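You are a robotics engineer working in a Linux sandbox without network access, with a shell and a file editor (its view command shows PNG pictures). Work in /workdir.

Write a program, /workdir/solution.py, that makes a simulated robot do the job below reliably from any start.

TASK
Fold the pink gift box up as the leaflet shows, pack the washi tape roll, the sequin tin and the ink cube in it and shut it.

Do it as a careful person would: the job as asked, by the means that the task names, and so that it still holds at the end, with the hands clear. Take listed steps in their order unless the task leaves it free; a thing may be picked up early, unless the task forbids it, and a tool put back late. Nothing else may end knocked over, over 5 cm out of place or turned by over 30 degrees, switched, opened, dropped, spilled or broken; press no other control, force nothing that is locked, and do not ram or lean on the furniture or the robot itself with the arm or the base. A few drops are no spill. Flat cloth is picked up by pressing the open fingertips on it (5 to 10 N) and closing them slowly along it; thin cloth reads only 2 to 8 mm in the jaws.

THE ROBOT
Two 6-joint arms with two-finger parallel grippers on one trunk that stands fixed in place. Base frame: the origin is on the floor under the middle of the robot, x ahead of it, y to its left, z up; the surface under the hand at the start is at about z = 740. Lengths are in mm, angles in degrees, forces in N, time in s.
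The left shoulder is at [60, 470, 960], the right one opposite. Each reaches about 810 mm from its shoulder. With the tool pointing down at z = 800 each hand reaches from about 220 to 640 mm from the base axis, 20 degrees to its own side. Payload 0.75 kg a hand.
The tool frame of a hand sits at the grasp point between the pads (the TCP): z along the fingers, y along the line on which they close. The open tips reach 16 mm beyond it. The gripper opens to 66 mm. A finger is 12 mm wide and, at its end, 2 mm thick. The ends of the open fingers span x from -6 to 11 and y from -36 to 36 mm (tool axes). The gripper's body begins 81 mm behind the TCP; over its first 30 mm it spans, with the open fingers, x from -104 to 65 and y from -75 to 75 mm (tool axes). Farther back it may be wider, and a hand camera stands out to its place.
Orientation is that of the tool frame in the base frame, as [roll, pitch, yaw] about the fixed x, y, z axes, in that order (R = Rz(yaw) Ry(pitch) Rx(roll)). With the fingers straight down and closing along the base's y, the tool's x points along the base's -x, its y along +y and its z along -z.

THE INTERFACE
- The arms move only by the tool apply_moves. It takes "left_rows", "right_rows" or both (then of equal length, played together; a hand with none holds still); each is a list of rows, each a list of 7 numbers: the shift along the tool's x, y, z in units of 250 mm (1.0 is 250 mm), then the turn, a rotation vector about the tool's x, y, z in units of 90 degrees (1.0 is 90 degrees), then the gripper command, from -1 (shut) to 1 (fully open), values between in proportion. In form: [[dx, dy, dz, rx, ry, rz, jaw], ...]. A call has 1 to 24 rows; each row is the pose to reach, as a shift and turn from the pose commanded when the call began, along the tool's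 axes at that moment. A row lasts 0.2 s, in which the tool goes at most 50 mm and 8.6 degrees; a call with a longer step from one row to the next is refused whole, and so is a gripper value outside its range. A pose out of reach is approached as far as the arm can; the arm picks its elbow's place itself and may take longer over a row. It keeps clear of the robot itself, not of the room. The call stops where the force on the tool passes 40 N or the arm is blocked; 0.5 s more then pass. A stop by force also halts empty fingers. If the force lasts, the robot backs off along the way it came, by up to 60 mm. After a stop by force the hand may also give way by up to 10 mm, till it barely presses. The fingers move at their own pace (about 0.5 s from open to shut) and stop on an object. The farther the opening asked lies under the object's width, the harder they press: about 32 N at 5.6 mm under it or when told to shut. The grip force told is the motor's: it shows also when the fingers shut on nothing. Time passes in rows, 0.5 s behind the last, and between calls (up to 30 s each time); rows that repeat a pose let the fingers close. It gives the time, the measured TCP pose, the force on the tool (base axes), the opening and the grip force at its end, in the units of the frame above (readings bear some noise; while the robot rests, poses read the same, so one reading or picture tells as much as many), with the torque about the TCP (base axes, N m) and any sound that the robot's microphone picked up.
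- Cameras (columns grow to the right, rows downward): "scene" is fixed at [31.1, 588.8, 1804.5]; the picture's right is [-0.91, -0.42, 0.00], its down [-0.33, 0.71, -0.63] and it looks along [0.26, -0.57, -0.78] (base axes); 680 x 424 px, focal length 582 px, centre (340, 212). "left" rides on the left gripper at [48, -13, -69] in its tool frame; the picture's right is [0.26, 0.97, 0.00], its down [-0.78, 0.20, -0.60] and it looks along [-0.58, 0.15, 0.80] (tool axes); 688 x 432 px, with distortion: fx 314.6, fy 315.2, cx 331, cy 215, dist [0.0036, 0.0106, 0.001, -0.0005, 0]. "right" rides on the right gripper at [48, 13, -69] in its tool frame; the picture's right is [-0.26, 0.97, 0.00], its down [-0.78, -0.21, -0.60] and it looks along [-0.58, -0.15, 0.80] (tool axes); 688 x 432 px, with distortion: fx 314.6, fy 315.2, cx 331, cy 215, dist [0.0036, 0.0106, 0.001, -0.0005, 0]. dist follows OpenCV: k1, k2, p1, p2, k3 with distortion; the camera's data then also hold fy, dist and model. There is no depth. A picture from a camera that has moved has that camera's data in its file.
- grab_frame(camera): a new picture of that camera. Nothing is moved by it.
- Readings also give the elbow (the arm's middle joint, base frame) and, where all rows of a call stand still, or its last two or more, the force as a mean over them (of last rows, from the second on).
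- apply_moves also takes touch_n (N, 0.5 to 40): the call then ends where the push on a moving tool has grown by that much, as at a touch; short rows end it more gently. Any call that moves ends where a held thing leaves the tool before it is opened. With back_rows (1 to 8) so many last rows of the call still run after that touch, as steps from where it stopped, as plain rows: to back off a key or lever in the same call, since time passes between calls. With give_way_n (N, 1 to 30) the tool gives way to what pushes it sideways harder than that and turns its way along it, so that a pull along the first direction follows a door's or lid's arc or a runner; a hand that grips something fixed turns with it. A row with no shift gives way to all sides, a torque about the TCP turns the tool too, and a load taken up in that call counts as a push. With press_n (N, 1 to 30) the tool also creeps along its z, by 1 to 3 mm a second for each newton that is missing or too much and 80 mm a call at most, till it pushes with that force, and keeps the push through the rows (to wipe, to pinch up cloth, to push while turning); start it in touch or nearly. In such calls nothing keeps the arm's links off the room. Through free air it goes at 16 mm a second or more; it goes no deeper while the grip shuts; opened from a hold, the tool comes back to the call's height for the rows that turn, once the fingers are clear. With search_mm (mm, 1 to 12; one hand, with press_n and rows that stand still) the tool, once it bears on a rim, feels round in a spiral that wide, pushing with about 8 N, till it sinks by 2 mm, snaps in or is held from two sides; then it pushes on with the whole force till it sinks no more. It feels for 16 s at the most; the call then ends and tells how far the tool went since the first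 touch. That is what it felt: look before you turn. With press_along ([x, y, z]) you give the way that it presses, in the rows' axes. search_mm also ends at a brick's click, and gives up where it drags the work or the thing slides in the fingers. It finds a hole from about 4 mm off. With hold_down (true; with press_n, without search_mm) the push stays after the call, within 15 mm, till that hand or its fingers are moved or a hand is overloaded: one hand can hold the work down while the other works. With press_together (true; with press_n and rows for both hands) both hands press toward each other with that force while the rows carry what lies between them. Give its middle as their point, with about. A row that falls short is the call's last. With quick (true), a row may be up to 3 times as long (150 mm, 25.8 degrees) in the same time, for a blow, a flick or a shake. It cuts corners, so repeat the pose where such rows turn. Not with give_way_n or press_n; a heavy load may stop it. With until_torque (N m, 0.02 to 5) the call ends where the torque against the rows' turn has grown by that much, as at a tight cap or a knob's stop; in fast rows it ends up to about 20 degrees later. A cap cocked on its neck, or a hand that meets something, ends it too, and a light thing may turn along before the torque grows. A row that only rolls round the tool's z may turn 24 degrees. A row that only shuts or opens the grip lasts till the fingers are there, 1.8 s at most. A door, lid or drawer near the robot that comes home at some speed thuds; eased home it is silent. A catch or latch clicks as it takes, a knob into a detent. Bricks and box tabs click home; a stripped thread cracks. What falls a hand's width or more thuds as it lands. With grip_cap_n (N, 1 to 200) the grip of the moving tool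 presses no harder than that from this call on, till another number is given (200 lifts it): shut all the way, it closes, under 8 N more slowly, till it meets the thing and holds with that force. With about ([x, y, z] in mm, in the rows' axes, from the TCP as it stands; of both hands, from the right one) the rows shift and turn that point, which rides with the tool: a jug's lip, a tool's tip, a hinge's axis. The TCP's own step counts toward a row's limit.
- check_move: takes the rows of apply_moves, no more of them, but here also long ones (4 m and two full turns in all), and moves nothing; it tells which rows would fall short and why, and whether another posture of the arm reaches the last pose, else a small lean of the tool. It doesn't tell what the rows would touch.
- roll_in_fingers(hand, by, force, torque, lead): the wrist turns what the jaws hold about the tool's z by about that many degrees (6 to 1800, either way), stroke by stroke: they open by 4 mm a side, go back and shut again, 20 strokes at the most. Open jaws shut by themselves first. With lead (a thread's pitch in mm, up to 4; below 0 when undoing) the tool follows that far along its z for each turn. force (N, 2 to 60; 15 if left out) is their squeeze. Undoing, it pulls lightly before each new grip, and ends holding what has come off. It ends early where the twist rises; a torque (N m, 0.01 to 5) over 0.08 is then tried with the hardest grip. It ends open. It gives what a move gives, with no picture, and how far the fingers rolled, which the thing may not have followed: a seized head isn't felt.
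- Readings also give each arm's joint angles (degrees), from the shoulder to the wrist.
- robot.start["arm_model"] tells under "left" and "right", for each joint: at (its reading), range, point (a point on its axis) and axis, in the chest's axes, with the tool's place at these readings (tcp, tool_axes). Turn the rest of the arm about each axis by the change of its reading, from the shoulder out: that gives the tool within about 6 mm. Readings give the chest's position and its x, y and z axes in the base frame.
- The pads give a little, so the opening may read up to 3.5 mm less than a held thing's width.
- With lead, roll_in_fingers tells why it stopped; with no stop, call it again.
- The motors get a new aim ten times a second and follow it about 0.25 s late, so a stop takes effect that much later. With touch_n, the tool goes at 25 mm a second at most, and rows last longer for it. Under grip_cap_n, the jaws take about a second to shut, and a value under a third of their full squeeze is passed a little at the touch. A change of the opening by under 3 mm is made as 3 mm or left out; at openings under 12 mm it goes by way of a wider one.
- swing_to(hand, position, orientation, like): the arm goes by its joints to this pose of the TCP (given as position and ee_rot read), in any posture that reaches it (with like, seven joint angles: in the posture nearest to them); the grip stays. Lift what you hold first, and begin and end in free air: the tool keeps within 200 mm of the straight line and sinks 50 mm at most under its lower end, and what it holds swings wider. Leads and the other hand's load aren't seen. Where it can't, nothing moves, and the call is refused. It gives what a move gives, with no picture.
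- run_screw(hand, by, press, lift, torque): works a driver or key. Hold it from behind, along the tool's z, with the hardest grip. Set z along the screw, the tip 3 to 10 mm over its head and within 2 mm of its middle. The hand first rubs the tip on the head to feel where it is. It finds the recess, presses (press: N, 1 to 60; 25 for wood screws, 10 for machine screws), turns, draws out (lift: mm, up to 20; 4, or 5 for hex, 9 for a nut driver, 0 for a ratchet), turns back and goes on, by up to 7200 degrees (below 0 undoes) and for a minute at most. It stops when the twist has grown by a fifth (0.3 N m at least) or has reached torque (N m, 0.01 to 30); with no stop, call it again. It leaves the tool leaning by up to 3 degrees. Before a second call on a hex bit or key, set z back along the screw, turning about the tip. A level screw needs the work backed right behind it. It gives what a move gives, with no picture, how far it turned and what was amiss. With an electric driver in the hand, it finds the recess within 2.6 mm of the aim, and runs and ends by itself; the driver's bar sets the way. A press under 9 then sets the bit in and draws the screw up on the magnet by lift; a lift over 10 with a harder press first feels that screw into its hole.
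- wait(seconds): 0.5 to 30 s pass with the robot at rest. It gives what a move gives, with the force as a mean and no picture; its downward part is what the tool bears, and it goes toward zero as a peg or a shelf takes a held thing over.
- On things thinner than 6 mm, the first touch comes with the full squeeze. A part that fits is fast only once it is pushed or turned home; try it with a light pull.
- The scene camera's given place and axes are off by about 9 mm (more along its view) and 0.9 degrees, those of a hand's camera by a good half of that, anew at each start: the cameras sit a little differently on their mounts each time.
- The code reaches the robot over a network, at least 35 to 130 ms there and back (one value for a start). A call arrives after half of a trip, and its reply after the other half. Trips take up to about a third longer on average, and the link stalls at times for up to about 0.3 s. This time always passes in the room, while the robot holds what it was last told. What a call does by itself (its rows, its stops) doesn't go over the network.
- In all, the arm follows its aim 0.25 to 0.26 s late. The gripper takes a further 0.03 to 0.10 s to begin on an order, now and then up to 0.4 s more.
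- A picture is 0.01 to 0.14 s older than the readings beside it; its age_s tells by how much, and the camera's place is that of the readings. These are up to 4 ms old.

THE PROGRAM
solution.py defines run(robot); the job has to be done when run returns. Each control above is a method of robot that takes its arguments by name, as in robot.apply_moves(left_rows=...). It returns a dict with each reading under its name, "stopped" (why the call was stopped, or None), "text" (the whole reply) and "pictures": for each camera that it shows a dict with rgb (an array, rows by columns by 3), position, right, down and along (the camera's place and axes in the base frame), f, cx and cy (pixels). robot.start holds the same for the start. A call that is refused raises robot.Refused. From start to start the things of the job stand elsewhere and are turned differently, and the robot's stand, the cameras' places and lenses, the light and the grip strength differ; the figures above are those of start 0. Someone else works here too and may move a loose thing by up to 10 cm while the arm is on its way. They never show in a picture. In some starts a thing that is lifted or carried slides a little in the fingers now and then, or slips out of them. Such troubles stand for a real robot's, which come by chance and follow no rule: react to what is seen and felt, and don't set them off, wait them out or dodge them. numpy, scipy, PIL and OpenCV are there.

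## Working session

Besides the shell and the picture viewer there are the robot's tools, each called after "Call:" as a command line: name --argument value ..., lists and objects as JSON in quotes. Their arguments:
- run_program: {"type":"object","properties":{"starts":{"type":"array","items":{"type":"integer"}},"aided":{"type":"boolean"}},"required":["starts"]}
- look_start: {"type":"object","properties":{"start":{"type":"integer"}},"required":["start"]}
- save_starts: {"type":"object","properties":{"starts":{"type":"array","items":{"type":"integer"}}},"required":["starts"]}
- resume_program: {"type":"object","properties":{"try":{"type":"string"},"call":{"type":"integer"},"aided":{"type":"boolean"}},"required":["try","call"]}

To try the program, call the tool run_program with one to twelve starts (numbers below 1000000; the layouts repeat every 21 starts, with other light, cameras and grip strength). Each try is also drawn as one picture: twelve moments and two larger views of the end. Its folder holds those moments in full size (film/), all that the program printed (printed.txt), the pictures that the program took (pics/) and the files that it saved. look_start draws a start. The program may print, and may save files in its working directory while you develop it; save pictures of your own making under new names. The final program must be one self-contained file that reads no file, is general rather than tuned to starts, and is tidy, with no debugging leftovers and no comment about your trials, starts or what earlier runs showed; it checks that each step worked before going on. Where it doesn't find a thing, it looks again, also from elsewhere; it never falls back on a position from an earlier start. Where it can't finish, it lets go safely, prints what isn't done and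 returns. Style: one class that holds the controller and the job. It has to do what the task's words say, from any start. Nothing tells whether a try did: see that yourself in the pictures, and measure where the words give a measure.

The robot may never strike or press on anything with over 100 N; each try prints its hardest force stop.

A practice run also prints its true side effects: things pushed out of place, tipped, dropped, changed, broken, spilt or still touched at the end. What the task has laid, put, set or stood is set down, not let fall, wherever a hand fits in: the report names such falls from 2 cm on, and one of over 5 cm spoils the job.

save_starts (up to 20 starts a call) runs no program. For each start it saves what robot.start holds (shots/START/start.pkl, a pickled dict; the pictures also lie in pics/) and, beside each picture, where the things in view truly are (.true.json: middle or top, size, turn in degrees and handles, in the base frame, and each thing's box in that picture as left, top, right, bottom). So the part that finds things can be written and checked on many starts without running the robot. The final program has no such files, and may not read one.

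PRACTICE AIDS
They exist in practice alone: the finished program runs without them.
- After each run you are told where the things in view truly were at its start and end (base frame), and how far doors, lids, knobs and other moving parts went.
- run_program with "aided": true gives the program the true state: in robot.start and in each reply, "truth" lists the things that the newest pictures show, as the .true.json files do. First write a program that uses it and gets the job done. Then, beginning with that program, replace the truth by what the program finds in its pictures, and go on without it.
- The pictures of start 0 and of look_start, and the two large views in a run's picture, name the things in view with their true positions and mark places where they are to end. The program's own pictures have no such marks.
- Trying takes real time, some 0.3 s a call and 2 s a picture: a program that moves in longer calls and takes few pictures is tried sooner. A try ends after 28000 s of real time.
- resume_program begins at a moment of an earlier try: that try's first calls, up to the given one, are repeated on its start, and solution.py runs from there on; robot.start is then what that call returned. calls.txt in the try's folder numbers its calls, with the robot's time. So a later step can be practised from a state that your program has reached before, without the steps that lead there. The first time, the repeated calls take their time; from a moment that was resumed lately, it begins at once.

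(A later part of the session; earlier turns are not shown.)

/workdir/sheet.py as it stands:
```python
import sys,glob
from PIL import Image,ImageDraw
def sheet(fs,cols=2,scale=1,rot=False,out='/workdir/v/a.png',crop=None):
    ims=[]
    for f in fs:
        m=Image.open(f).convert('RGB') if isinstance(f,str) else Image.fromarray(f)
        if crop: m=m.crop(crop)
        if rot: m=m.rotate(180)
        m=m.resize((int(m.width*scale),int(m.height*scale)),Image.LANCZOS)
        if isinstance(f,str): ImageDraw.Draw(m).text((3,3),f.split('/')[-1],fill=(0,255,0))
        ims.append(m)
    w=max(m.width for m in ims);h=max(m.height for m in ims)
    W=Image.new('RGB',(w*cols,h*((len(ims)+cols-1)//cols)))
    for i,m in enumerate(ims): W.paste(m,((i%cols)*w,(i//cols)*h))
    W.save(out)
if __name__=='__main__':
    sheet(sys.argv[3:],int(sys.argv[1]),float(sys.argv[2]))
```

```bash
cd /workdir && cat runs/110_start206/printed.txt; grep -n "clicks" solution.py; sed -n '/def next_step/,/def work/p' solution.py | head -150; awk '{print}' runs/110_start206/calls.txt | sed -n 395,620p | grep -n "grab_frame" | tr '\n' ';'
```

```text
Trying to lift the near side: the edge slipped from the fingers.
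Trying to fold the far back ear in: stopped in row 11 (right hand): the force on the tool passed its limit at 40 N (the readings are from after the stop); the commanded pose is now the measured one.
Trying to roll the front wall over: stopped in row 3 (left hand): the arm was blocked (hand on the other arm); the commanded pose is now the measured one.
Trying to pack the ink cube: the ink cube has moved.
The box is folded, packed and shut.
Not confirmed: the front wall stands, but its tabs were not heard to click home.
682:        self.tries, self.clicks = Counter(), 0
691:        self.clicks += reply.get("text", "").count("click")
1364:        self.load["left"], self.clicks = np.zeros(6), 0
1394:            if self.clicks < 2:
1398:        if self.clicks < 2:
1793:        self.locked |= standing and (self.clicks >= 2 or self.tries["seat the tabs"] >= 3)
1818:            if self.clicks < 2:
    def next_step(self):
        a = self.angles
        standing = a["front"] > 78 and a["rim"] + a["inner"] > 140
        self.locked |= standing and (self.clicks >= 2 or self.tries["seat the tabs"] >= 3)
        return next(self.lid_steps() if self.locked else self.wall_steps(), None)

    def take(self, title, creases, action):
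        """Do one step, then look at what came of it."""
        try:
            action()
        except Failed as failure:
            print(f"Trying to {title}: {failure}.")
            self.back_off()
        self.tries[title] += 1
        self.observe(creases)

    def work(self):
21:415 851.6 s grab_frame;23:417 856.4 s grab_frame;36:430 884.3 s grab_frame;38:432 889.3 s grab_frame;42:436 898.0 s grab_frame;72:466 947.3 s grab_frame;74:468 951.9 s grab_frame;78:472 961.5 s grab_frame;100:494 1001.5 s grab_frame;102:496 1006.1 s grab_frame;107:501 1016.7 s grab_frame;127:521 1054.4 s grab_frame;129:523 1059.2 s grab_frame;133:527 1068.6 s grab_frame;150:544 1103.3 s grab_frame;152:546 1107.9 s grab_frame;162:556 1125.2 s grab_frame;164:558 1127.6 s grab_frame;188:582 1180.7 s grab_frame;190:584 1183.1 s grab_frame;196:590 1194.8 s grab_frame;198:592 1197.6 s grab_frame;209:603 1229.1 s grab_frame;211:605 1231.4 s grab_frame;225:619 1265.2 s grab_frame;
```

```bash
cd /workdir && cat seq.py; sed -n 1660,1831p solution.py
```

```text
import sys,glob
d=glob.glob(f'runs/{sys.argv[1]}')[0]; a,b=int(sys.argv[2]),int(sys.argv[3])
L=[l.split() for l in open(d+'/calls.txt')]
out=[];t0=0
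for l in L:
    n,t,k=int(l[0]),float(l[1]),l[3]
    if a<=n<=b:
        if k=='grab_frame':
            f=glob.glob(f'{d}/pics/{n:03d}_*.png'); out.append(f'[{n}{f[0].split("_")[-1][0].upper() if f else ""}]')
        elif k=='wait': out.append(f'W{n}')
        else: out.append(f'{t-t0:.1f}')
    t0=t
print(' '.join(out).replace('] [','][').replace('W','\nW'))

    def behind_back(self, clear):
        return self.box @ finger_at(aim(90, 45), (0, -77 - clear, 33))

    def shut_lid(self):
        """Swing the lid over, bend its flap in above the rim and press the lid home."""
        back, lid, flap, inward = self.angles["back"], self.angles["lid"], self.angles["flap"], -self.box[:3, 1]
        rim, astride, behind = self.at_rim, self.astride_lid, self.behind_back
        self.approach("left", self.posture("left", rim(65, 110), rim(61, 52)), 0, rim(65, 58), 1)
        self.move(speed=40, left=[rim(65, 52), Stop(rim(65, 52), -12 * Z)])
        way = [self.pushing_lid(b, a) for b, a in ((back, lid), (60, 12), (78, 17), (90, 36), (90, 48), (90, 58))
               if b + a >= back + lid]
        first = self.pushing_lid(back, lid, 22)
        self.swing("right", self.posture("right", shifted(first, 30 * inward + 80 * Z), first, *way), 0,
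                   shifted(first, 30 * inward), first)
        for T in way:
            self.move(speed=60, right=[T])
        self.angles.update(back=90, lid=58)
        self.move(speed=60, left=[rim(65, 52), rim(70, 60), rim(110, 90)])
        self.approach("left", self.posture("left", backed(astride(58, flap), 40), astride(78, 105)), 42,
                      backed(astride(58, flap), 20))
        self.move(speed=50, left=[astride(58, flap), Stop(astride(66, flap), -Z)])
        self.angles.update(lid=66)
        self.move(right=[self.pushing_lid(90, 58, 20)])
        self.approach("right", self.posture("right", shifted(behind(25), 30 * Z), behind(0)), 60, behind(10))
        self.move(speed=40, right=[behind(0)])
        self.settle("right", behind(0), 1.5)
        self.move(speed=30, rest=2, left=[astride(68, 85), Stop(astride(70, 105), 2 * inward)])
        self.settle("left", astride(70, 105), 1.5)
        self.move(speed=30, rest=2, left=[Stop(astride(78, 102), 2 * inward - 2 * Z)])
        self.move(speed=50, left=[Stop(self.pressing_lid(78), -2 * Z, 60)])
        self.move(speed=40, rest=3, left=[Stop(self.pressing_lid(90), -5 * Z)], right=[behind(0), behind(4)])
        self.wait(5)
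        self.move(speed=60, left=[self.pressing_lid(90), shifted(self.pressing_lid(90), 90 * Z)], right=[behind(50)])
        self.angles.update(back=88, lid=90, flap=88)

    def press_lid_home(self):
        """Press the lid, with its flap tucked in, down level with the rim."""
        def at(z):
            return self.box @ finger_at(aim(-90, 20, 90), (0, 35, z))

        above = at(58 + 107 * sin(max(180 - self.angles["back"] - self.angles["lid"], 0)))
        self.approach("left", self.posture("left", backed(above, 40), at(46)), 0, above)
        self.move(speed=30, rest=2, left=[at(52), Stop(at(47), -3 * Z)])
        self.settle("left", at(46.5), 1)
        self.wait(4)
        self.move(speed=50, left=[at(50), at(110)])
        self.angles.update(back=88, lid=92)

    # ------------------------------------------------------------ the order of the work

    def is_at(self, place, *within):
        return (np.abs(place_of(self.box) - place) < within).all() and self.box[2, 2] > cos(5)

    def wall_steps(self):
        """The unfinished steps up to the locked front wall, as (title, creases it may move, action)."""
        def at(span, title, *step):
            move, (x, y, yaw) = f"move the box to {title}", place_of(self.box)
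            there = span[0] < x < span[1] and abs(y - 48) < 15 and abs(yaw - 5) < 5
            if there or self.tries[move] > self.tries[title] + 1:
                return title, *step
            return move, (), lambda: self.bring((np.clip(x, span[0] + 14, span[1] - 14), 48, 5))

        a, spans = self.angles, {"near": FOR_NEAR, "far": FOR_FAR}
        if not any(a[ear] > 45 for ear in EARS):
            for side in SIDES:
                title = f"lift the {side}"
                if a[side] < 17:
                    yield at(FOR_BOTH, title, [side], lambda: self.pinch_up(side, self.tries[title]))
            for side in reversed(SIDES):
                title, span = f"square the {side}", spans[side.split()[0]]
                if a[side] < 48:
                    yield at(span, f"stand the {side} up", [side], lambda: self.stand_side(side))
                if a[side] < 88.5 - self.tries[title]:
                    yield at(span, title, [side] + [ear for ear in EARS if PANELS[ear][0] == side],
                             lambda: self.press_side(side, min(155 + 3 * self.tries[title], 164)))
        if a["front"] < 60:
            for ear in EARS:
                title = f"fold the {ear} in"
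                if a[ear] < 86 - 2 * self.tries[title] and a["front"] < 10:
                    yield at(spans[ear.split()[0]], title, [ear],
                             lambda: self.fold_ear(ear, min(157 + 3 * self.tries[title], 163)))
            title = "lift the inner wall"
            if a["front"] < 10 and a["rim"] + a["inner"] < 13:
                yield at(FOR_ANY, title, ["rim"], lambda: self.pinch_up("rim", self.tries[title]))
            for side in SIDES:
                title = f"push the {side} upright"
                if a[side] < 88.5 - self.tries[title] and self.tries[title] < 3:
                    yield at(FOR_ANY, title, [side], lambda: self.press_side(side, 97))
        if a["front"] < 32:
            yield at(FOR_ANY, "raise the front wall", FRONT, self.raise_front)
        if a["front"] < 80 or a["rim"] + a["inner"] < 150:
            yield at(FOR_ANY, "roll the front wall over", FRONT, self.roll_front)
        yield "seat the tabs", FRONT, self.press_front_home

    def lid_steps(self):
        """The unfinished steps from the back wall to the shut lid."""
        def at(place, title, *step):
            if self.handle is None or not self.is_at(place, 10, 10, 4):
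                return f"slide the box to {title}", LID, lambda: self.slide_to(place)
            return title, *step

        a = self.angles
        if a["back"] + a["lid"] < 20:
            yield at((415, 60, 0), "raise the back wall", LID, self.raise_back)
        if a["back"] + a["lid"] < 70:
            for wing in WINGS:
                if a[wing] < 55:
                    yield at(FOR_WINGS, f"fold the {wing} in", [wing],
                             lambda: self.turn_leaf(wing, -205, 15, -Y, (55,), 122))
            for wing in WINGS:
                title = f"square the {wing}"
                if a[wing] < 86 - 2 * self.tries[title]:
                    yield at(FOR_WINGS, title, [wing],
                             lambda: self.overbend_wing(wing, min(158 + 3 * self.tries[title], 164)))
            if a["flap"] < 45:
                yield at(FOR_FLAP, "fold the flap in", [*LID, "flap"],
                         lambda: self.turn_leaf("flap", -10, 14, -X, range(10, 41, 10), 112, 12))
        if a["back"] + a["lid"] < 164:
            if not self.is_at(FOR_PACKING, 15, 15, 7):
                yield "slide the box to pack it", LID, lambda: self.slide_to(FOR_PACKING)
            if self.handle is not None:
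                yield "let go of the box", LID, self.let_go_of_front
            for name in THINGS:
                if name not in self.packed:
                    yield f"pack the {name}", (), lambda: self.pack(name)
            yield "shut the lid", [*LID, "flap"], self.shut_lid
        if not self.tries["press the lid home"] or a["back"] + a["lid"] < 178 - self.tries["press the lid home"]:
            yield "press the lid home", LID, self.press_lid_home

    def next_step(self):
        a = self.angles
        standing = a["front"] > 78 and a["rim"] + a["inner"] > 140
        self.locked |= standing and (self.clicks >= 2 or self.tries["seat the tabs"] >= 3)
        return next(self.lid_steps() if self.locked else self.wall_steps(), None)

    def take(self, title, creases, action):
        """Do one step, then look at what came of it."""
        try:
            action()
        except Failed as failure:
            print(f"Trying to {title}: {failure}.")
            self.back_off()
        self.tries[title] += 1
        self.observe(creases)

    def work(self):
        title = "find the box"
        try:
            if self.box is None:
                self.survey()
                self.observe()
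            while step := self.next_step():
                title = step[0]
                if self.tries[title] >= 9:
                    raise Failed("it did not work in nine tries")
                self.take(*step)
            print("The box is folded, packed and shut.")
            if self.clicks < 2:
                print("Not confirmed: the front wall stands, but its tabs were not heard to click home.")
        except Failed as failure:
            print(f"Not done: {title}, and the steps after it ({failure}).")
            self.back_off()
        for hand in HANDS:
            try:
                self.park(hand)
            except Failed as failure:
                print(f"The {hand} hand could not be parked ({failure}).")


def run(robot):
    GiftBoxJob(robot).work()
```

```bash
cd /workdir && python3 seq.py 110_start206 330 560; echo; python3 seq.py 110_start204 290 420; ls runs/110_start206/pics | sed -n '75,120p' | tr '\n' ' '
```

```text
[330] 1.1 [332] 5.8 1.2 1.0 [336] 2.3 1.2 3.2 3.3 
W341 2.4 1.6 1.8 5.0 [346] 1.1 [348] 4.4 1.4 1.0 3.2 [353] 3.6 1.0 2.8 1.0 0.9 1.0 1.0 1.0 2.8 2.2 4.6 [365] 4.5 [367R] 4.5 1.4 3.2 [371] 5.1 1.1 1.0 1.0 4.4 
W377 3.4 2.2 3.6 [381] 4.7 [383] 5.1 1.4 1.0 3.1 [388] 5.2 1.2 1.0 2.2 1.1 1.6 1.4 1.2 1.0 0.9 1.2 1.0 1.0 0.9 1.0 1.0 2.4 1.8 1.6 3.8 2.4 1.9 1.2 3.4 2.6 3.2 [415] 4.7 [417] 5.2 4.6 1.4 2.0 1.7 1.3 1.4 1.2 1.0 1.2 3.4 3.4 [430] 4.9 [432] 4.1 1.4 3.2 [436] 3.9 1.1 1.0 1.0 1.0 2.2 1.1 1.2 1.0 1.0 1.4 1.0 1.0 1.0 0.9 1.2 2.4 3.6 2.0 2.8 1.9 1.2 1.0 1.0 1.0 2.2 1.8 2.5 4.8 [466L] 4.5 [468] 4.9 1.4 3.2 [472] 4.8 1.2 1.0 1.0 1.8 0.9 1.0 1.0 0.9 1.0 2.4 3.8 2.0 3.0 2.0 1.1 1.0 2.2 1.9 2.3 3.6 [494] 4.5 [496] 5.0 1.4 1.0 3.2 [501] 5.2 1.2 1.8 0.9 2.4 3.6 2.0 2.8 2.0 1.1 1.0 1.0 1.0 0.9 1.0 2.2 1.8 2.4 3.3 [521] 4.7 [523] 5.0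 1.3 3.0 [527] 4.8 1.2 2.0 0.9 1.0 2.4 3.6 2.0 2.8 2.0 1.2 0.9 2.2 1.8 2.4 3.4 [544] 4.5 [546] 6.2 1.2 1.4 2.0 1.8 0.9 1.0 1.6 1.2 [556L] 2.3 [558] 4.2 5.1

4.8 [291] 4.4 1.5 3.3 [295] 2.9 1.4 1.1 2.4 2.1 2.0 1.0 1.1 
W304 2.9 2.3 3.7 [308] 2.4 [310] 4.9 1.4 1.1 3.4 [315] 3.2 1.4 2.7 2.1 1.9 
W321 3.0 2.2 2.7 [325R] 3.8 [327] 4.8 1.3 1.1 1.0 1.0 1.1 1.0 [335] 2.6 1.2 2.9 3.4 
W340 1.9 1.7 1.8 5.1 [345] 2.2 [347] 6.0 1.3 1.0 [351] 2.4 1.3 3.3 3.2 
W356 2.5 1.6 1.9 5.1 [361] 1.2 [363] 4.6 1.5 3.1 [367] 4.2 1.2 1.1 4.5 
W372 3.5 2.3 4.7 [376] 4.8 [378] 5.1 1.5 3.2 [382] 5.3 1.2 1.0 2.3 1.3 1.6 1.5 1.2 1.1 1.0 1.3 1.0 3.0 1.9 3.6 2.5 2.1 1.4 2.5 3.5 [403] 4.6 [405] 6.3 1.3 1.2 1.1 1.0 1.1 1.0 1.5 2.0 1.9 1.6 1.1 [418] 2.4 [420]
218_right.json 218_right.png 221_left.json 221_left.png 230_left.json 230_left.png 232_right.json 232_right.png 237_left.json 237_left.png 250_right.json 250_right.png 253_left.json 253_left.png 257_left.json 257_left.png 270_right.json 270_right.png 272_left.json 272_left.png 277_right.json 277_right.png 291_right.json 291_right.png 293_left.json 293_left.png 303_right.json 303_right.png 305_left.json 305_left.png 311_left.json 311_left.png 325_left.json 325_left.png 327_right.json 327_right.png 335_right.json 335_right.png 347_right.json 347_right.png 350_left.json 350_left.png 360_left.json 360_left.png 362_right.json 362_right.png 
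```

```bash
cd /workdir && ls runs/110_start206/pics/*.png | sed 's/.*\///' | sort -n | tr '\n' ' '; sed -n '/def observe/,/def survey/p' solution.py | head -90; sed -n '/def back_off/,/^    def [a-z_]*(self/p' solution.py
```

```text
000_left.png 000_right.png 000_scene.png 004_left.png 006_left.png 010_left.png 013_left.png 015_left.png 019_right.png 022_right.png 026_right.png 029_right.png 031_right.png 034_right.png 036_left.png 057_left.png 059_right.png 069_right.png 080_left.png 083_right.png 092_right.png 104_left.png 107_right.png 116_right.png 129_left.png 131_right.png 138_right.png 149_left.png 151_right.png 159_right.png 172_left.png 174_right.png 186_left.png 188_right.png 193_left.png 205_right.png 207_left.png 218_right.png 221_left.png 230_left.png 232_right.png 237_left.png 250_right.png 253_left.png 257_left.png 270_right.png 272_left.png 277_right.png 291_right.png 293_left.png 303_right.png 305_left.png 311_left.png 325_left.png 327_right.png 335_right.png 347_right.png 350_left.png 360_left.png 362_right.png 367_right.png 377_left.png 379_right.png 384_right.png 394_left.png 396_right.png 402_left.png 414_right.png 416_left.png 420_left.png 431_right.png 433_left.png 438_left.png 466_left.png 469_right.png 482_left.png 484_right.png 488_left.png 519_right.png 522_left.png 526_left.png 548_right.png 551_left.png 556_left.png 576_right.png 579_left.png 583_left.png 600_right.png 602_left.png 613_right.png 615_right.png 640_right.png 642_right.png 648_right.png 650_right.png 661_right.png 663_right.png 678_right.png 680_right.png 693_right.png 696_right.png 709_right.png 711_right.png 715_right.png 717_right.png 728_right.png 730_right.png 735_right.png 737_right.png 740_left.png 742_right.png 745_right.png 747_right.png 761_right.png 763_right.png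 765_left.png 769_right.png 771_right.png 790_right.png 792_right.png 794_left.png 797_right.png 799_right.png 802_right.png 804_left.png 807_right.png 809_right.png 811_right.png 829_right.png 831_right.png 833_left.png 878_right.png 880_left.png 894_left.png 896_right.png     def observe(self, creases=()):
        """Find the box and its creases anew; the named ones may have gone anywhere, and it may have tipped back."""
        for headings, distance in (((65, 100), 290), ((95, 60), 350), ((50, 110), 320), ((80, 80), 380)):
            hands = ("left", "right") if self.handle is None else ("right", "right")
            hands = sorted(hands, key=lambda hand: self.tool(hand)[2, 3])
            try:
                views = [self.box_view(*view, distance) for view in zip(hands, headings)]
                if (self.fit(views, creases) or self.fit(views, creases, lost=True)
                        or self.locked and self.fit(views, LID, base="back")):
                    return
            except Failed as failure:
                print(f"Trying to look at the box: {failure}.")
                self.back_off()
            creases = CREASES
        raise Failed("the box was not found again")

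    def glance(self, hand):
        """Check the box's place with a hand that is still looking at it; fails if the box was moved."""
        before = self.box
        if not self.fit([self.look(hand)]) or gap(before, self.box)[0] > 12:
            raise Failed("the box has moved")

    # ------------------------------------------------------------ places on the card

    def panel(self, name, angles=None):
        return self.box @ panel_poses({**self.angles, **(angles or {})})[name]

    def crease(self, name, along, angles=None):
        """A frame on a crease: x along it, y to the panel as it lay flat, z the way it folds."""
        parent, point, axis, _ = PANELS[name]
        return self.panel(parent, angles) @ pose(
            np.r_[point, CARD / 2] + along * np.abs(axis), np.transpose([axis, np.cross(Z, axis), Z]))

    def holding(self, C, angle, reach, slant, back, off=0.0):
        """The tool pose that holds a panel from its edge, the tips so far from the crease."""
        along = np.sign(C[:3, 0] @ back) * X
        R = tool_axes(-Y * cos(slant) - along * sin(slant), Z, along)
        return C @ pose(R=rot(X, angle)) @ finger_at(R, (0, reach + 5 * abs(sin(slant)), off))

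    def touching(self, name, angles, R, spot, clear=0.0, sides=(-1, 1)):
        """The tool pose at which the shut fingers, their tips over a spot of a panel, touch its outside."""
        P = self.panel(name, angles)
        finger = finger_points(sides) @ (P[:3, :3].T @ R).T
        finger += np.r_[spot, 0] - finger[0]
        depth = finger[beyond(name, finger) <= 0, 2].max()
        return finger_at(R, apply(P, np.r_[spot, -depth - clear]))

    def on_floor(self, hand, y, lean, *places):
        """The tool, in the box frame, with its shut fingers on the floor or the flat lid; and a posture above it."""
        return self.choose(
            hand, [finger_at(aim(-SIGN[hand] * 82, lean, SIGN[hand] * roll), (0, y, 3.5)) for roll in (90, -90)],
            lambda T: [backed(self.box @ T, 75)] + [box @ T for box in (self.box, *places)])

    def pin(self, hand, y, push=20):
        """Pin the floor to the table, and let the other hand check that the box is still in place."""
        T, posture = self.on_floor(hand, y, 30)
        T = self.box @ T
        self.approach(hand, posture, 0, backed(T, 8), 2)
        self.move(speed=20, **{hand: [T] + 3 * [Stop(T, -push * Z)] + [Stop(T, -push * Z, firm=(push, push + 3))]})
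        self.glance(OTHER[hand])

    def bring(self, place):
        """Drag the box to a place in short pulls, with one hand on its floor and one on its lid."""
        def ways(box):
            return {hand: (box @ T - self.tool(hand))[:3, 3] * (1, 1, 0) for hand, T in holds.items()}

        def travels():
            return {hand: np.linalg.norm((goal @ T - self.box @ T)[:2, 3]) for hand, T in holds.items()}

        def pressed(hand, T, force):
            return Stop(T, force - push[hand] * Z, firm=(push[hand], push[hand] + 6))

        goal, holds, pull = on_table(*place), {}, dict.fromkeys(HANDS, 4.0)
        for hand, y in (("left", 0), ("right", -190)):
            holds[hand], posture = self.on_floor(hand, y, 20, goal)
            self.swing(hand, posture, 0)
        push = {hand: 9 + 7 * travel / sum(travels().values()) for hand, travel in travels().items()}
        self.move(**{hand: [backed(self.box @ T, 8)] for hand, T in holds.items()})
        self.move(speed=40, rest=2, **{hand: [Stop(self.box @ T, -12 * Z, firm=(14, 18))] for hand, T in holds.items()})
        holds = {hand: pose(apply(inv(self.box), self.tool(hand)[:3, 3]), T[:3, :3]) for hand, T in holds.items()}
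        for _ in range(24):
            farthest = max(travels().values())
            if farthest < 4:
                break
            following = blend(self.box, goal, min(12 / farthest, 1))
            wanted, self.aimed = ways(following), dict(self.q)
            self.move(speed=40, **{hand: [pressed(hand, following @ holds[hand], unit(way) * min(
                pull[hand], 1.2 * np.linalg.norm(way) + 2))] for hand, way in wanted.items()})
            short = ways(following)
            for hand in HANDS:
    def back_off(self):
        """After a mishap: ease off, loosen the fingers and draw the hands away from the work."""
        self.handle, self.carrying = None, False
        for hand in reversed(HANDS):
            T, opening = self.tool(hand), min(self.opening(hand) + 14, 66)
            if self.box is None or T[2, 3] > TABLE_Z + 200:
                continue
            for way in ([backed(T, 60), shifted(backed(T, 60), 30 * Z)], [shifted(T, 60 * Z)]):
                try:
                    self.move(speed=80, options=FULL_GRIP, **{hand: [T, Stop(T, jaw=opening)] + way})
                    break
                except Failed:
                    T = self.tool(hand)

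    # ------------------------------------------------------------ seeing

    def look(self, hand):
```

```bash
cd /workdir && P=runs/110_start206/pics && python3 sheet.py 3 0.75 $P/438_left.png $P/466_left.png $P/469_right.png $P/482_left.png $P/484_right.png $P/488_left.png $P/519_right.png $P/522_left.png $P/600_right.png
```

```text
(no output)
```

View /workdir/v/a.png

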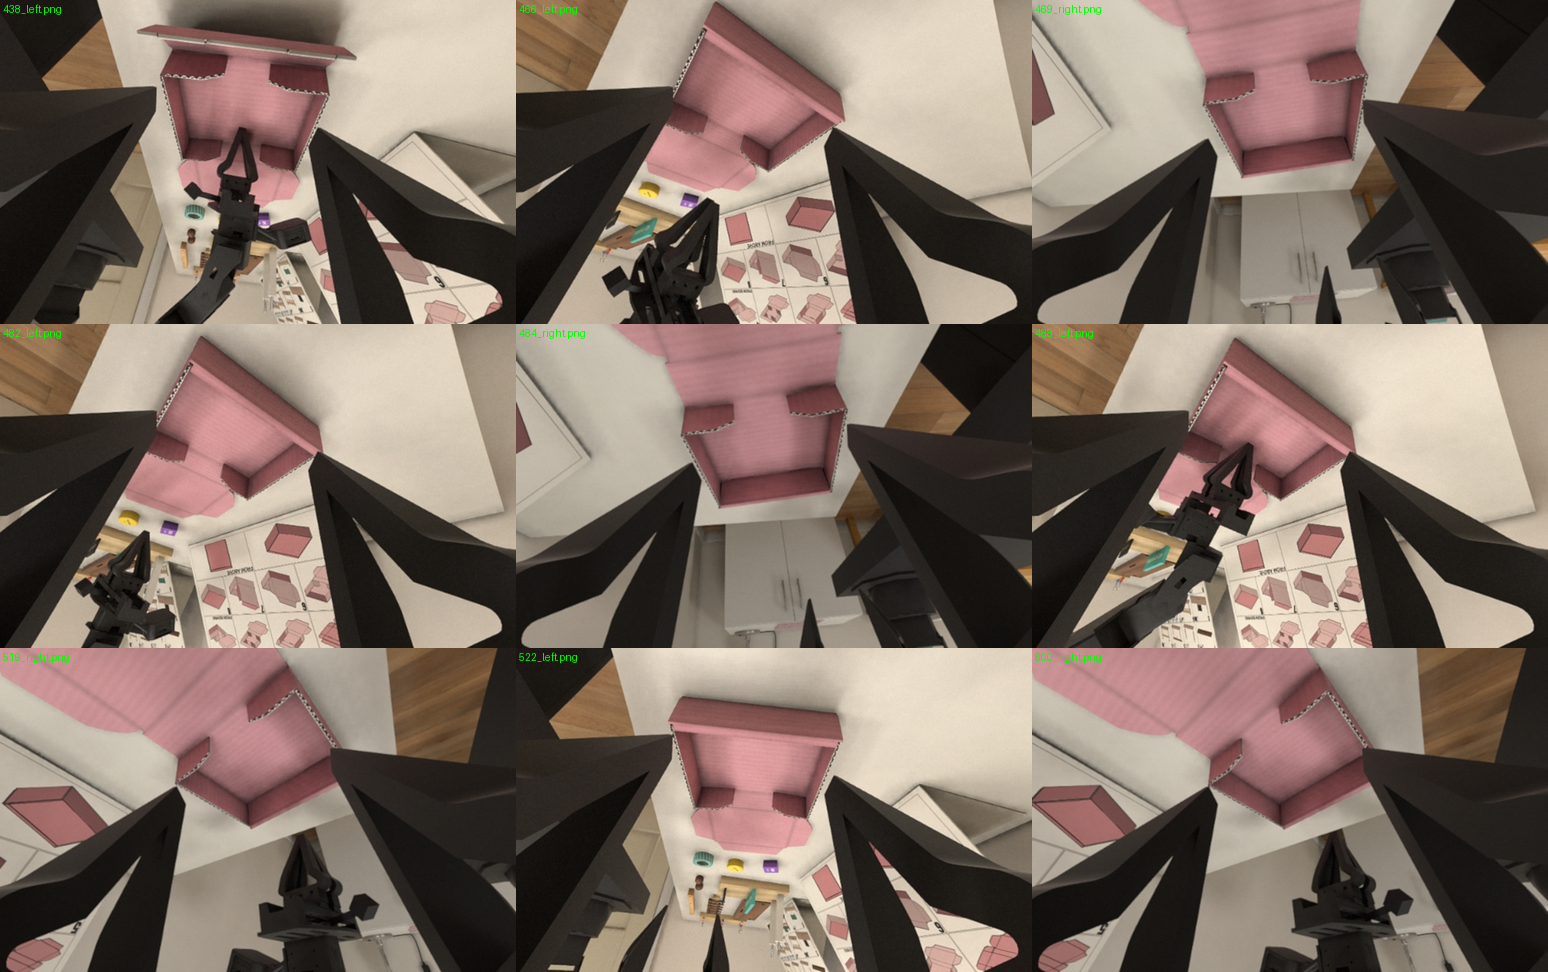

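```bash
cd /workdir; grep -H "blocked" runs/{082,087,095,103,110}_start*/printed.txt | cut -c1-200; echo; python3 seq.py 103_start193 400 520 | tail -3; cat dry2.py | head -80; sed -n '/def across_front/,/def under_front/p' solution.py; grep -n "def aim" -A12 solution.py
```

```text
runs/103_start193/printed.txt:Trying to roll the front wall over: stopped in row 7 (left hand): the arm was blocked (hand on something outside); the commanded pose is now the measured one.
runs/110_start206/printed.txt:Trying to roll the front wall over: stopped in row 3 (left hand): the arm was blocked (hand on the other arm); the commanded pose is now the measured one.

W484 4.3 3.0 [487] 2.7 [489] 6.1 1.3 1.0 1.0 1.6 3.8 4.0 
W497 4.2 2.0 [500R] 2.3 [502R] 6.2 1.4 1.4 2.3 2.2 2.4 2.4 
W510 3.4 1.8 5.2 [514] 2.3 [516] 6.1 1.6 1.4 2.4
"""kinematic dry run of main.py: python dry2.py start [seed] [first title]"""
import sys,pickle,json,glob,inspect as I
sys.path.insert(0,'/workdir')
import main,clear; from main import *
np.set_printoptions(precision=1,suppress=True,linewidth=200)
S=int(sys.argv[1]); seed=int(sys.argv[2]) if len(sys.argv)>2 else 0; rng=np.random.default_rng(seed)
st=pickle.load(open(f'/workdir/shots/{S}/start.pkl','rb'))
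TR={t['name']:t for f in glob.glob(f'/workdir/shots/{S}/pics/*.true.json') for t in (lambda T:T if isinstance(T,list) else T['things'])(json.load(open(f)))}
def where(): return '<'.join([f'{f.function}:{f.lineno}' for f in I.stack()[2:] if f.filename.endswith('main.py') and f.function not in('move','<lambda>','take','work','<dictcomp>','plan')][:2])
class Fake:
    Refused=RuntimeError
    def __init__(s): s.start=st; s.t=0; s.n=0
    def apply_moves(s,**k):
        s.n+=1
        for h in HANDS:
            if h+'_rows' in k:
                R=np.vstack([np.zeros(7),k[h+'_rows']])
                for a,b in zip(R,R[1:]):
                    d=np.linalg.norm(a[:3]-b[:3])*250; an=np.linalg.norm(rotvec(rot(a[3:6]*90).T@rot(b[3:6]*90)))
                    if d>50 or an>8.6: print('ROW TOO LONG',h,d,an,where())
                n=len(R)-1
        s.t+=.2*n+.5; return dict(stopped=None,text='')
    def wait(s,seconds): s.t+=seconds; return dict(stopped=None,text='')
SEEN=set()
class Dry(GiftBoxJob):
    title=''; creases=()
    def read(s,r):
        if 'pictures' in r: return GiftBoxJob.read(s,r)
        s.reply=r; s.q={h:s.aimed[h].copy() for h in HANDS}
    def opening(s,h):
        if s.jaw[h]>=6: return s.jaw[h]
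        fs=[f.function for f in I.stack()[1:6]]
        if h=='left' and (s.handle is not None or 'take_front' in fs or 'seat_tabs' in fs): return 8.7
        if 'pinch_up' in fs: return 45
        if 'overbend_wing' in fs: return 35
        if h=='right' and s.title.startswith('pack') : return THINGS[s.title[9:]].width-2
        return 0
    def look(s,h): return dict(hand=h,q=s.q[h],opening=66)
    def fit(s,views,creases=(),lost=False,base=0): return True
    def calibrate(s,v): return True
    def crowding(s,*a): return 0
    def spot_thing(s,v,name):
        if name not in TR: return on_table(340,-320,0.),False
        return on_table(*TR[name]['centre'][:2],TR[name]['yaw']),False
    def take_stock(s):
        GiftBoxJob.take_stock(s); s.packed[s.title[9:]]=np.array(THINGS[s.title[9:]].spot)
    def take(s,title,creases,action):
        s.title,s.creases=title,creases; print('--',title,place_of(s.box).round()) if '-v' in sys.argv else 0
        GiftBoxJob.take(s,title,creases,action)
        if 'roll' in title: s.clicks=2
        if 'push the' in title: s.angles[creases[0]]=92
        if seed and ('slide' in title or s.clicks<2):
            s.box=on_table(*(place_of(s.box)+rng.uniform(-1,1,3)*((9,9,3) if s.clicks<2 else (4,4,2))))
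            if s.handle is not None: s.handle=inv(s.box)@s.tool('left')
    def route(s,h,goal,op):
        way=GiftBoxJob.route(s,h,goal,op); return way
    def plan(s,h,path,speed):
        steps=GiftBoxJob.plan(s,h,path,speed); o=OTHER[h]; W={}; other=clear.cloud(o,s.tool(o,s.aimed[o]),s.jaw[o])
        w=where(); free=w.startswith('swing')
        for q,_,_,jaw in steps[::2]+steps[-1:]:
            T=s.tool(h,q); P=clear.cloud(h,T,jaw)
            if T[2,3]<950 and not ('slide_to' in w or 'bring' in w or (h=='left' and s.handle is not None) or 'raise_back' in w and not free):
                for k,v in clear.clearance(h,T,jaw,s.box,s.angles,() if free else s.creases).items():
                    if v<((1.5 if free else -1) if k[0]=='finger' else 5): W[k]=min(v,W.get(k,99))
            Q=P[P[:,1]<-245]
            if len(Q) and Q[:,2].min()<772 and not s.title.startswith('pack'): W['items','']=min(Q[:,2].min()-760,W.get(('items',''),99))
            for k,d,lim in ((('body',''),clear.platform(h,T,jaw),10),(('hand','hand'),clear.apart(other,P),20),(('leaflet',''),(0.87*(590+0.57*(P[:,2]-740)-P[:,0])).min(),5)):
                if d<lim: W[k]=min(d,W.get(k,99))
        Q=np.array([x[0] for x in steps])
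        if Q[:,2].min()<30: W['elbow','']=Q[:,2].min()
        if Q[:,4].min()<3: W['pitch','']=Q[:,4].min()
        if W and (w,s.title,tuple(W)) not in SEEN: SEEN.add((w,s.title,tuple(W))); print('!',s.title,'|',w,h[0],clear.worst(W,4))
        return steps
    def back_off(s): print('FAILED in',s.title,place_of(s.box),[f'{f.name}:{f.lineno}' for f in __import__('traceback').extract_tb(sys.exc_info()[2])[1:4]]); raise SystemExit
if __name__=='__main__':
    F=Fake(); j=Dry(F)
    t=TR['pink gift box']; main.find_blank=lambda *a:(np.r_[t['centre'][:2],t['yaw']%360-180],1)
    j.work(); print('dry ok',round(F.t),'s',F.n,'calls')
    def across_front(self, lean):
        return self.box[:3, :3] @ tool_axes(-Z * cos(lean) - Y * sin(lean), Y * cos(lean) - Z * sin(lean), -X)

    def under_front(self, name, angles, reach, lean, opening, force, clear=0.0):
159:def aim(heading, lean, roll=0.0):
160-    """Fingers down, leaned towards a heading; at roll 0 the camera trails."""
161-    return rot(Z, heading) @ rot(Y, -lean) @ np.diag([-1.0, 1, -1]) @ rot(Z, roll)
162-
163-
164-def tool_axes(fingers, closing, back):
165-    """The tool's axes from where the fingers point and close; the camera is on the side of back."""
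166-    z = unit(fingers)
167-    x = unit(np.cross(closing, z))
168-    x = x if x @ back > 0 else -x
169-    return np.transpose([x, np.cross(z, x), z])
170-
171-
```

```bash
cd /workdir && sed -n '/def crowding/,/def behind_back/p' solution.py | head -170; ls runs/110_start203/pics/*.png | sed 's/.*\///' | sort -n | tail -32 | tr '\n' ' '
```

```text
    def crowding(self, view, stand):
        """The share of the open fingers' landing places, to both sides of a pose, that a picture shows to be taken."""
        spots = [(x, side * y, 10) for x in (-8, 0, 8) for y in (30, 37, 44) for side in (-1, 1)]
        pixels = project(view, apply(inv(self.camera(view)) @ stand, spots))
        return np.mean((sample(view["saturation"], pixels) > 0.25) * (sample(view["shown"], pixels) > 0.5))

    def free_spot(self, name):
        """The thing's own spot on the floor, or the nearest one that leaves room for it and the fingers."""
        thing = THINGS[name]
        spots = np.array([thing.spot] + [(x, y) for x in range(-34, 35, 4) for y in range(-24, 33, 4)], float)
        room = np.full(len(spots), 4.0)
        for other, there in self.packed.items():
            for x, radius in ((0, thing.width / 2), (thing.width / 2 + 8, 8), (-thing.width / 2 - 8, 8)):
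                apart = np.linalg.norm(spots + (x, 0) - there, axis=1) - radius - THINGS[other].width / 2
                room = np.minimum(room, apart)
        return spots[np.argmax(room - 0.01 * np.linalg.norm(spots - thing.spot, axis=1))]

    def room_from_card(self, T, opening):
        """How far the right hand at a pose is from the card, its fingertips left aside."""
        spheres = np.delete(hand_spheres("right", opening), (0, 6), 0)
        middles = apply(inv(self.box) @ T, spheres[:, :3])
        return (card_distance(panel_poses(self.angles), middles) - spheres[:, 3]).min()

    def set_down(self, name, T):
        """Carry the held thing to a pose of the tool, lower it till it stands and let it go."""
        self.swing("right", self.posture("right", shifted(T, 60 * Z), T), 0)
        self.settle("right", shifted(T, 55 * Z), 1.5)
        if not self.holds(name):
            raise Failed(f"the {name} slipped from the fingers")
        self.move(speed=50, right=[shifted(T, 4 * Z), Stop(shifted(T, -Z), -3 * Z)])
        self.carrying, wide = False, min(self.opening("right") + 11, 66)
        self.move(speed=70, right=[Stop(T, jaw=wide - 8), Stop(T, jaw=wide), T, shifted(T, 70 * Z)])

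    def holds(self, name):
        return abs(self.opening("right") + 2 - THINGS[name].width) < 7

    def pack(self, name):
        """Take a thing from where it stands and set it down on its spot on the box's floor."""
        thing, spot = THINGS[name], self.free_spot(name)
        wide = min(thing.width + 20, 66)
        self.park("left")
        stand, inside, view = self.search(name)
        place = place_of(stand)
        if inside and self.tries[f"pack the {name}"] > 2:
            self.packed[name] = self.in_box(stand)
            return

        def turned(heading):
            return stand @ on_plane(0, 0, heading - place_of(stand)[2])

        def grasp(heading, lean):
            return turned(heading) @ finger_at(aim(0, lean), (2, 0, 6))

        def laid(lean):
            return self.box @ finger_at(aim(90, lean), np.r_[spot, CARD + 6] + 2 * Y)

        def path_for(way):
            T, L = grasp(*way), laid(way[1])
            return [backed(T, 55), T, shifted(T, 150 * Z), shifted(L, 120 * Z), L]

        def penalty(way):
            towards_leaflet = max(place[0] + 38 * abs(sin(way[0])) - 595, 0)
            room = min(self.room_from_card(shifted(grasp(*way), lift * Z), wide) for lift in (0, 45))
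            return (12 * way[1] + 2 * abs(way[0] - natural) + 20 * towards_leaflet + 50 * max(8 - room, 0)
                    + 1500 * self.crowding(view, turned(way[0])) * (stand[2, 3] < TABLE_Z + 1))

        natural = np.degrees(np.arctan2(place[1] + 470, place[0] - 60)) + 15
        turns = (place[2] - natural) % 90 - np.array([0, 90]) if thing.square else np.arange(-60, 61, 20)
        (heading, lean), posture = self.choose(
            "right", [(natural + turn, lean) for turn in turns for lean in (12, 20, 28, 36)], path_for, penalty)
        self.swing("right", posture, 66)
        stand, _ = self.spot_thing(self.look("right"), name)
        if stand is None or np.linalg.norm((place_of(stand) - place)[:2]) > 20:
            raise Failed(f"the {name} has moved")
        heading += (place_of(stand)[2] - place[2] + 45) % 90 - 45 if thing.square else 0
        T = grasp(heading, lean)
        self.move(right=[Stop(shifted(T, 26 * Z), jaw=wide)])
        self.settle("right", shifted(T, 26 * Z), 1.5)
        self.move(speed=60, right=[T])
        self.settle("right", T, 1.5)
        self.shut_on("right", T)
        if not self.holds(name):
            raise Failed(f"the {name} was missed")
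        self.carrying = True
        try:
            self.move(right=[shifted(T, 45 * Z)])
            self.set_down(name, laid(lean))
        except Failed:
            if self.carrying and self.holds(name):
                self.set_down(name, T)
            raise
        self.take_stock()

    def take_stock(self):
        """Look into the box for the things that stand in it."""
        view = self.look_at("right", apply(self.box, (0, 0, 10)), place_of(self.box)[2] + 70, 0, 250)
        for name in THINGS:
            stand, inside = self.spot_thing(view, name)
            if inside:
                self.packed[name] = self.in_box(stand)

    # ------------------------------------------------------------ shutting

    def at_rim(self, y, z):
        return self.box @ finger_at(aim(-90, 45), (0, y, z))

    def pushing_lid(self, back, lid, clear=0.0):
        """The tool pose at which the shut fingers touch the lid's outside."""
        lean = np.interp(back + lid, (60, 120, 180), (55, 48, 40))
        reach = np.interp(back + lid, (60, 120, 150), (115, 95, 78))
        return self.touching("lid", {"back": back, "lid": lid}, self.box[:3, :3] @ aim(85, lean, 90),
                             (0, -116.6 - reach), clear)

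    def astride_lid(self, lid, flap):
        """The tool pose with one finger on the lid and one on the outside of its flap."""
        angles = {"back": 90, "lid": lid, "flap": flap}
        P = self.panel("lid", angles)
        lower = apply(inv(P) @ self.panel("flap", angles), (0, -275.8, 0))
        span = np.array([0, np.sqrt(42 ** 2 - lower[2] ** 2), -lower[2]])
        return P @ finger_at(tool_axes(np.cross(X, span), span, -X), lower + span / 2)

    def pressing_lid(self, lid):
        R = self.box[:3, :3] @ aim(-90, 8, -90)
        return finger_at(R, apply(self.panel("lid", {"back": 90, "lid": lid}), (0, -214, 0)),
                         -30 * np.sign(R[:, 1] @ self.box[:3, 1]))

    def behind_back(self, clear):
590_right.png 592_right.png 602_right.png 604_right.png 609_right.png 611_right.png 614_left.png 616_right.png 619_right.png 621_right.png 631_right.png 633_right.png 635_left.png 639_right.png 641_right.png 662_right.png 664_right.png 666_left.png 669_right.png 671_right.png 674_right.png 677_left.png 680_right.png 682_right.png 684_right.png 705_right.png 707_right.png 709_left.png 746_right.png 748_left.png 758_left.png 760_right.png 
```

```bash
cd /workdir && P=runs/110_start203/pics && python3 sheet.py 3 0.75 $P/639_right.png $P/641_right.png $P/664_right.png $P/669_right.png $P/671_right.png $P/674_right.png $P/680_right.png $P/682_right.png $P/684_right.png
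```

```text
(no output)
```

View /workdir/v/a.png

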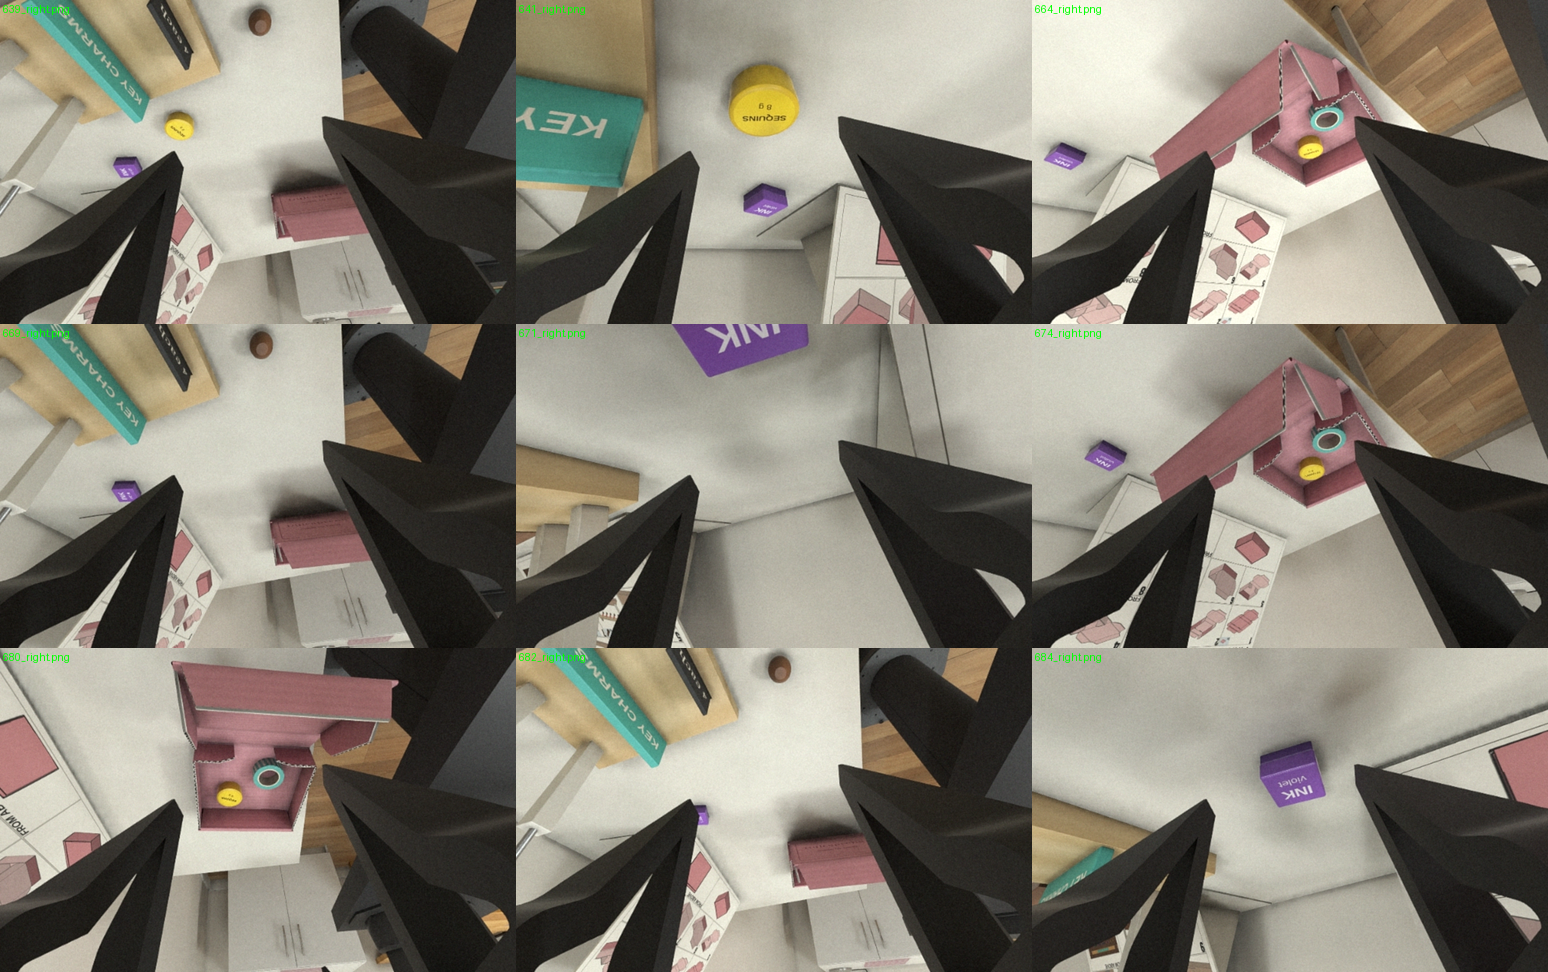

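```bash
cd /workdir && cmp solution.py runs/110_start207/solution.py && echo "identical to the tested file"; grep -nE "^(import|from) |^class |open\(|pickle|truth|/workdir|\.save|imwrite" solution.py; echo; grep -nE "#" solution.py | grep -v -- "-----" | cut -c1-170; echo; grep -n "print(" solution.py; sed -n 1,14p solution.py
```

```text
identical to the tested file
7:import re
8:from collections import Counter, namedtuple
9:from itertools import product
11:import cv2
12:import numpy as np
13:from scipy.ndimage import map_coordinates
14:from scipy.optimize import least_squares
15:from scipy.spatial.transform import Rotation
660:class Failed(Exception):
664:class GiftBoxJob:

106:STICTION = np.array([0.13, 0.8, 0.45, 0.2, 0.2, 0.2])  # how far a joint rests short of its order
107:STIFFNESS = np.array([90, 265, 227, 25, 37, 20.0])  # N m per radian
117:# A point of a path: the tool's pose (or joint angles to swing to), the force to exert there,
118:# the opening, and the least and most that the motors are to press down.
231:# Box frame: origin on the table under the middle of the floor, y towards the
232:# front wall, x towards the far side wall.
590:# Its width, its shape, its spot on the box's floor, its range of hues and its usual saturation.
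648:TABLE_MIDDLE = (410, 40, 0)  # where to look when the box is not in view
649:# Between which x the box stands for work on its walls, and where (x, y, yaw) for the later steps.
657:WALLED = dict.fromkeys(SIDES + FRONT + EARS[::2], 90.0)  # the creases that the locked front wall fixes
678:        self.handle = None  # the left tool in the box frame, while it holds the front wall
680:        self.eased = set()  # creases that have had their first bend
681:        self.packed = {}  # the things in the box, and where they stand in it
795:        for i in range(len(steps) - 2, -1, -1):  # the gripper leaves out changes under 3 mm
1347:        if start > 60:  # the outer finger holds the wall up till the inner wall is past the ears' edges
1361:        self.angles.update(front=50, rim=50, inner=25)  # as it springs back if it is let go on the way
1526:        if self.tries[f"pack the {name}"]:  # it may have slipped into the box or onto its back wall

1048:                print(f"Trying to look at the box: {failure}.")
1801:            print(f"Trying to {title}: {failure}.")
1817:            print("The box is folded, packed and shut.")
1819:                print("Not confirmed: the front wall stands, but its tabs were not heard to click home.")
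1821:            print(f"Not done: {title}, and the steps after it ({failure}).")
1827:                print(f"The {hand} hand could not be parked ({failure}).")
"""Folds the pink gift box, packs the tape roll, the tin and the ink cube in it and shuts it.

The hand cameras are calibrated on the flat blank. From then on the robot fits a model
of the folded card to new pictures after every step and takes the first step of the
leaflet that the pictures show to be unfinished. Lengths are in mm, angles in degrees.
"""
import re
from collections import Counter, namedtuple
from itertools import product

import cv2
import numpy as np
from scipy.ndimage import map_coordinates
from scipy.optimize import least_squares
```

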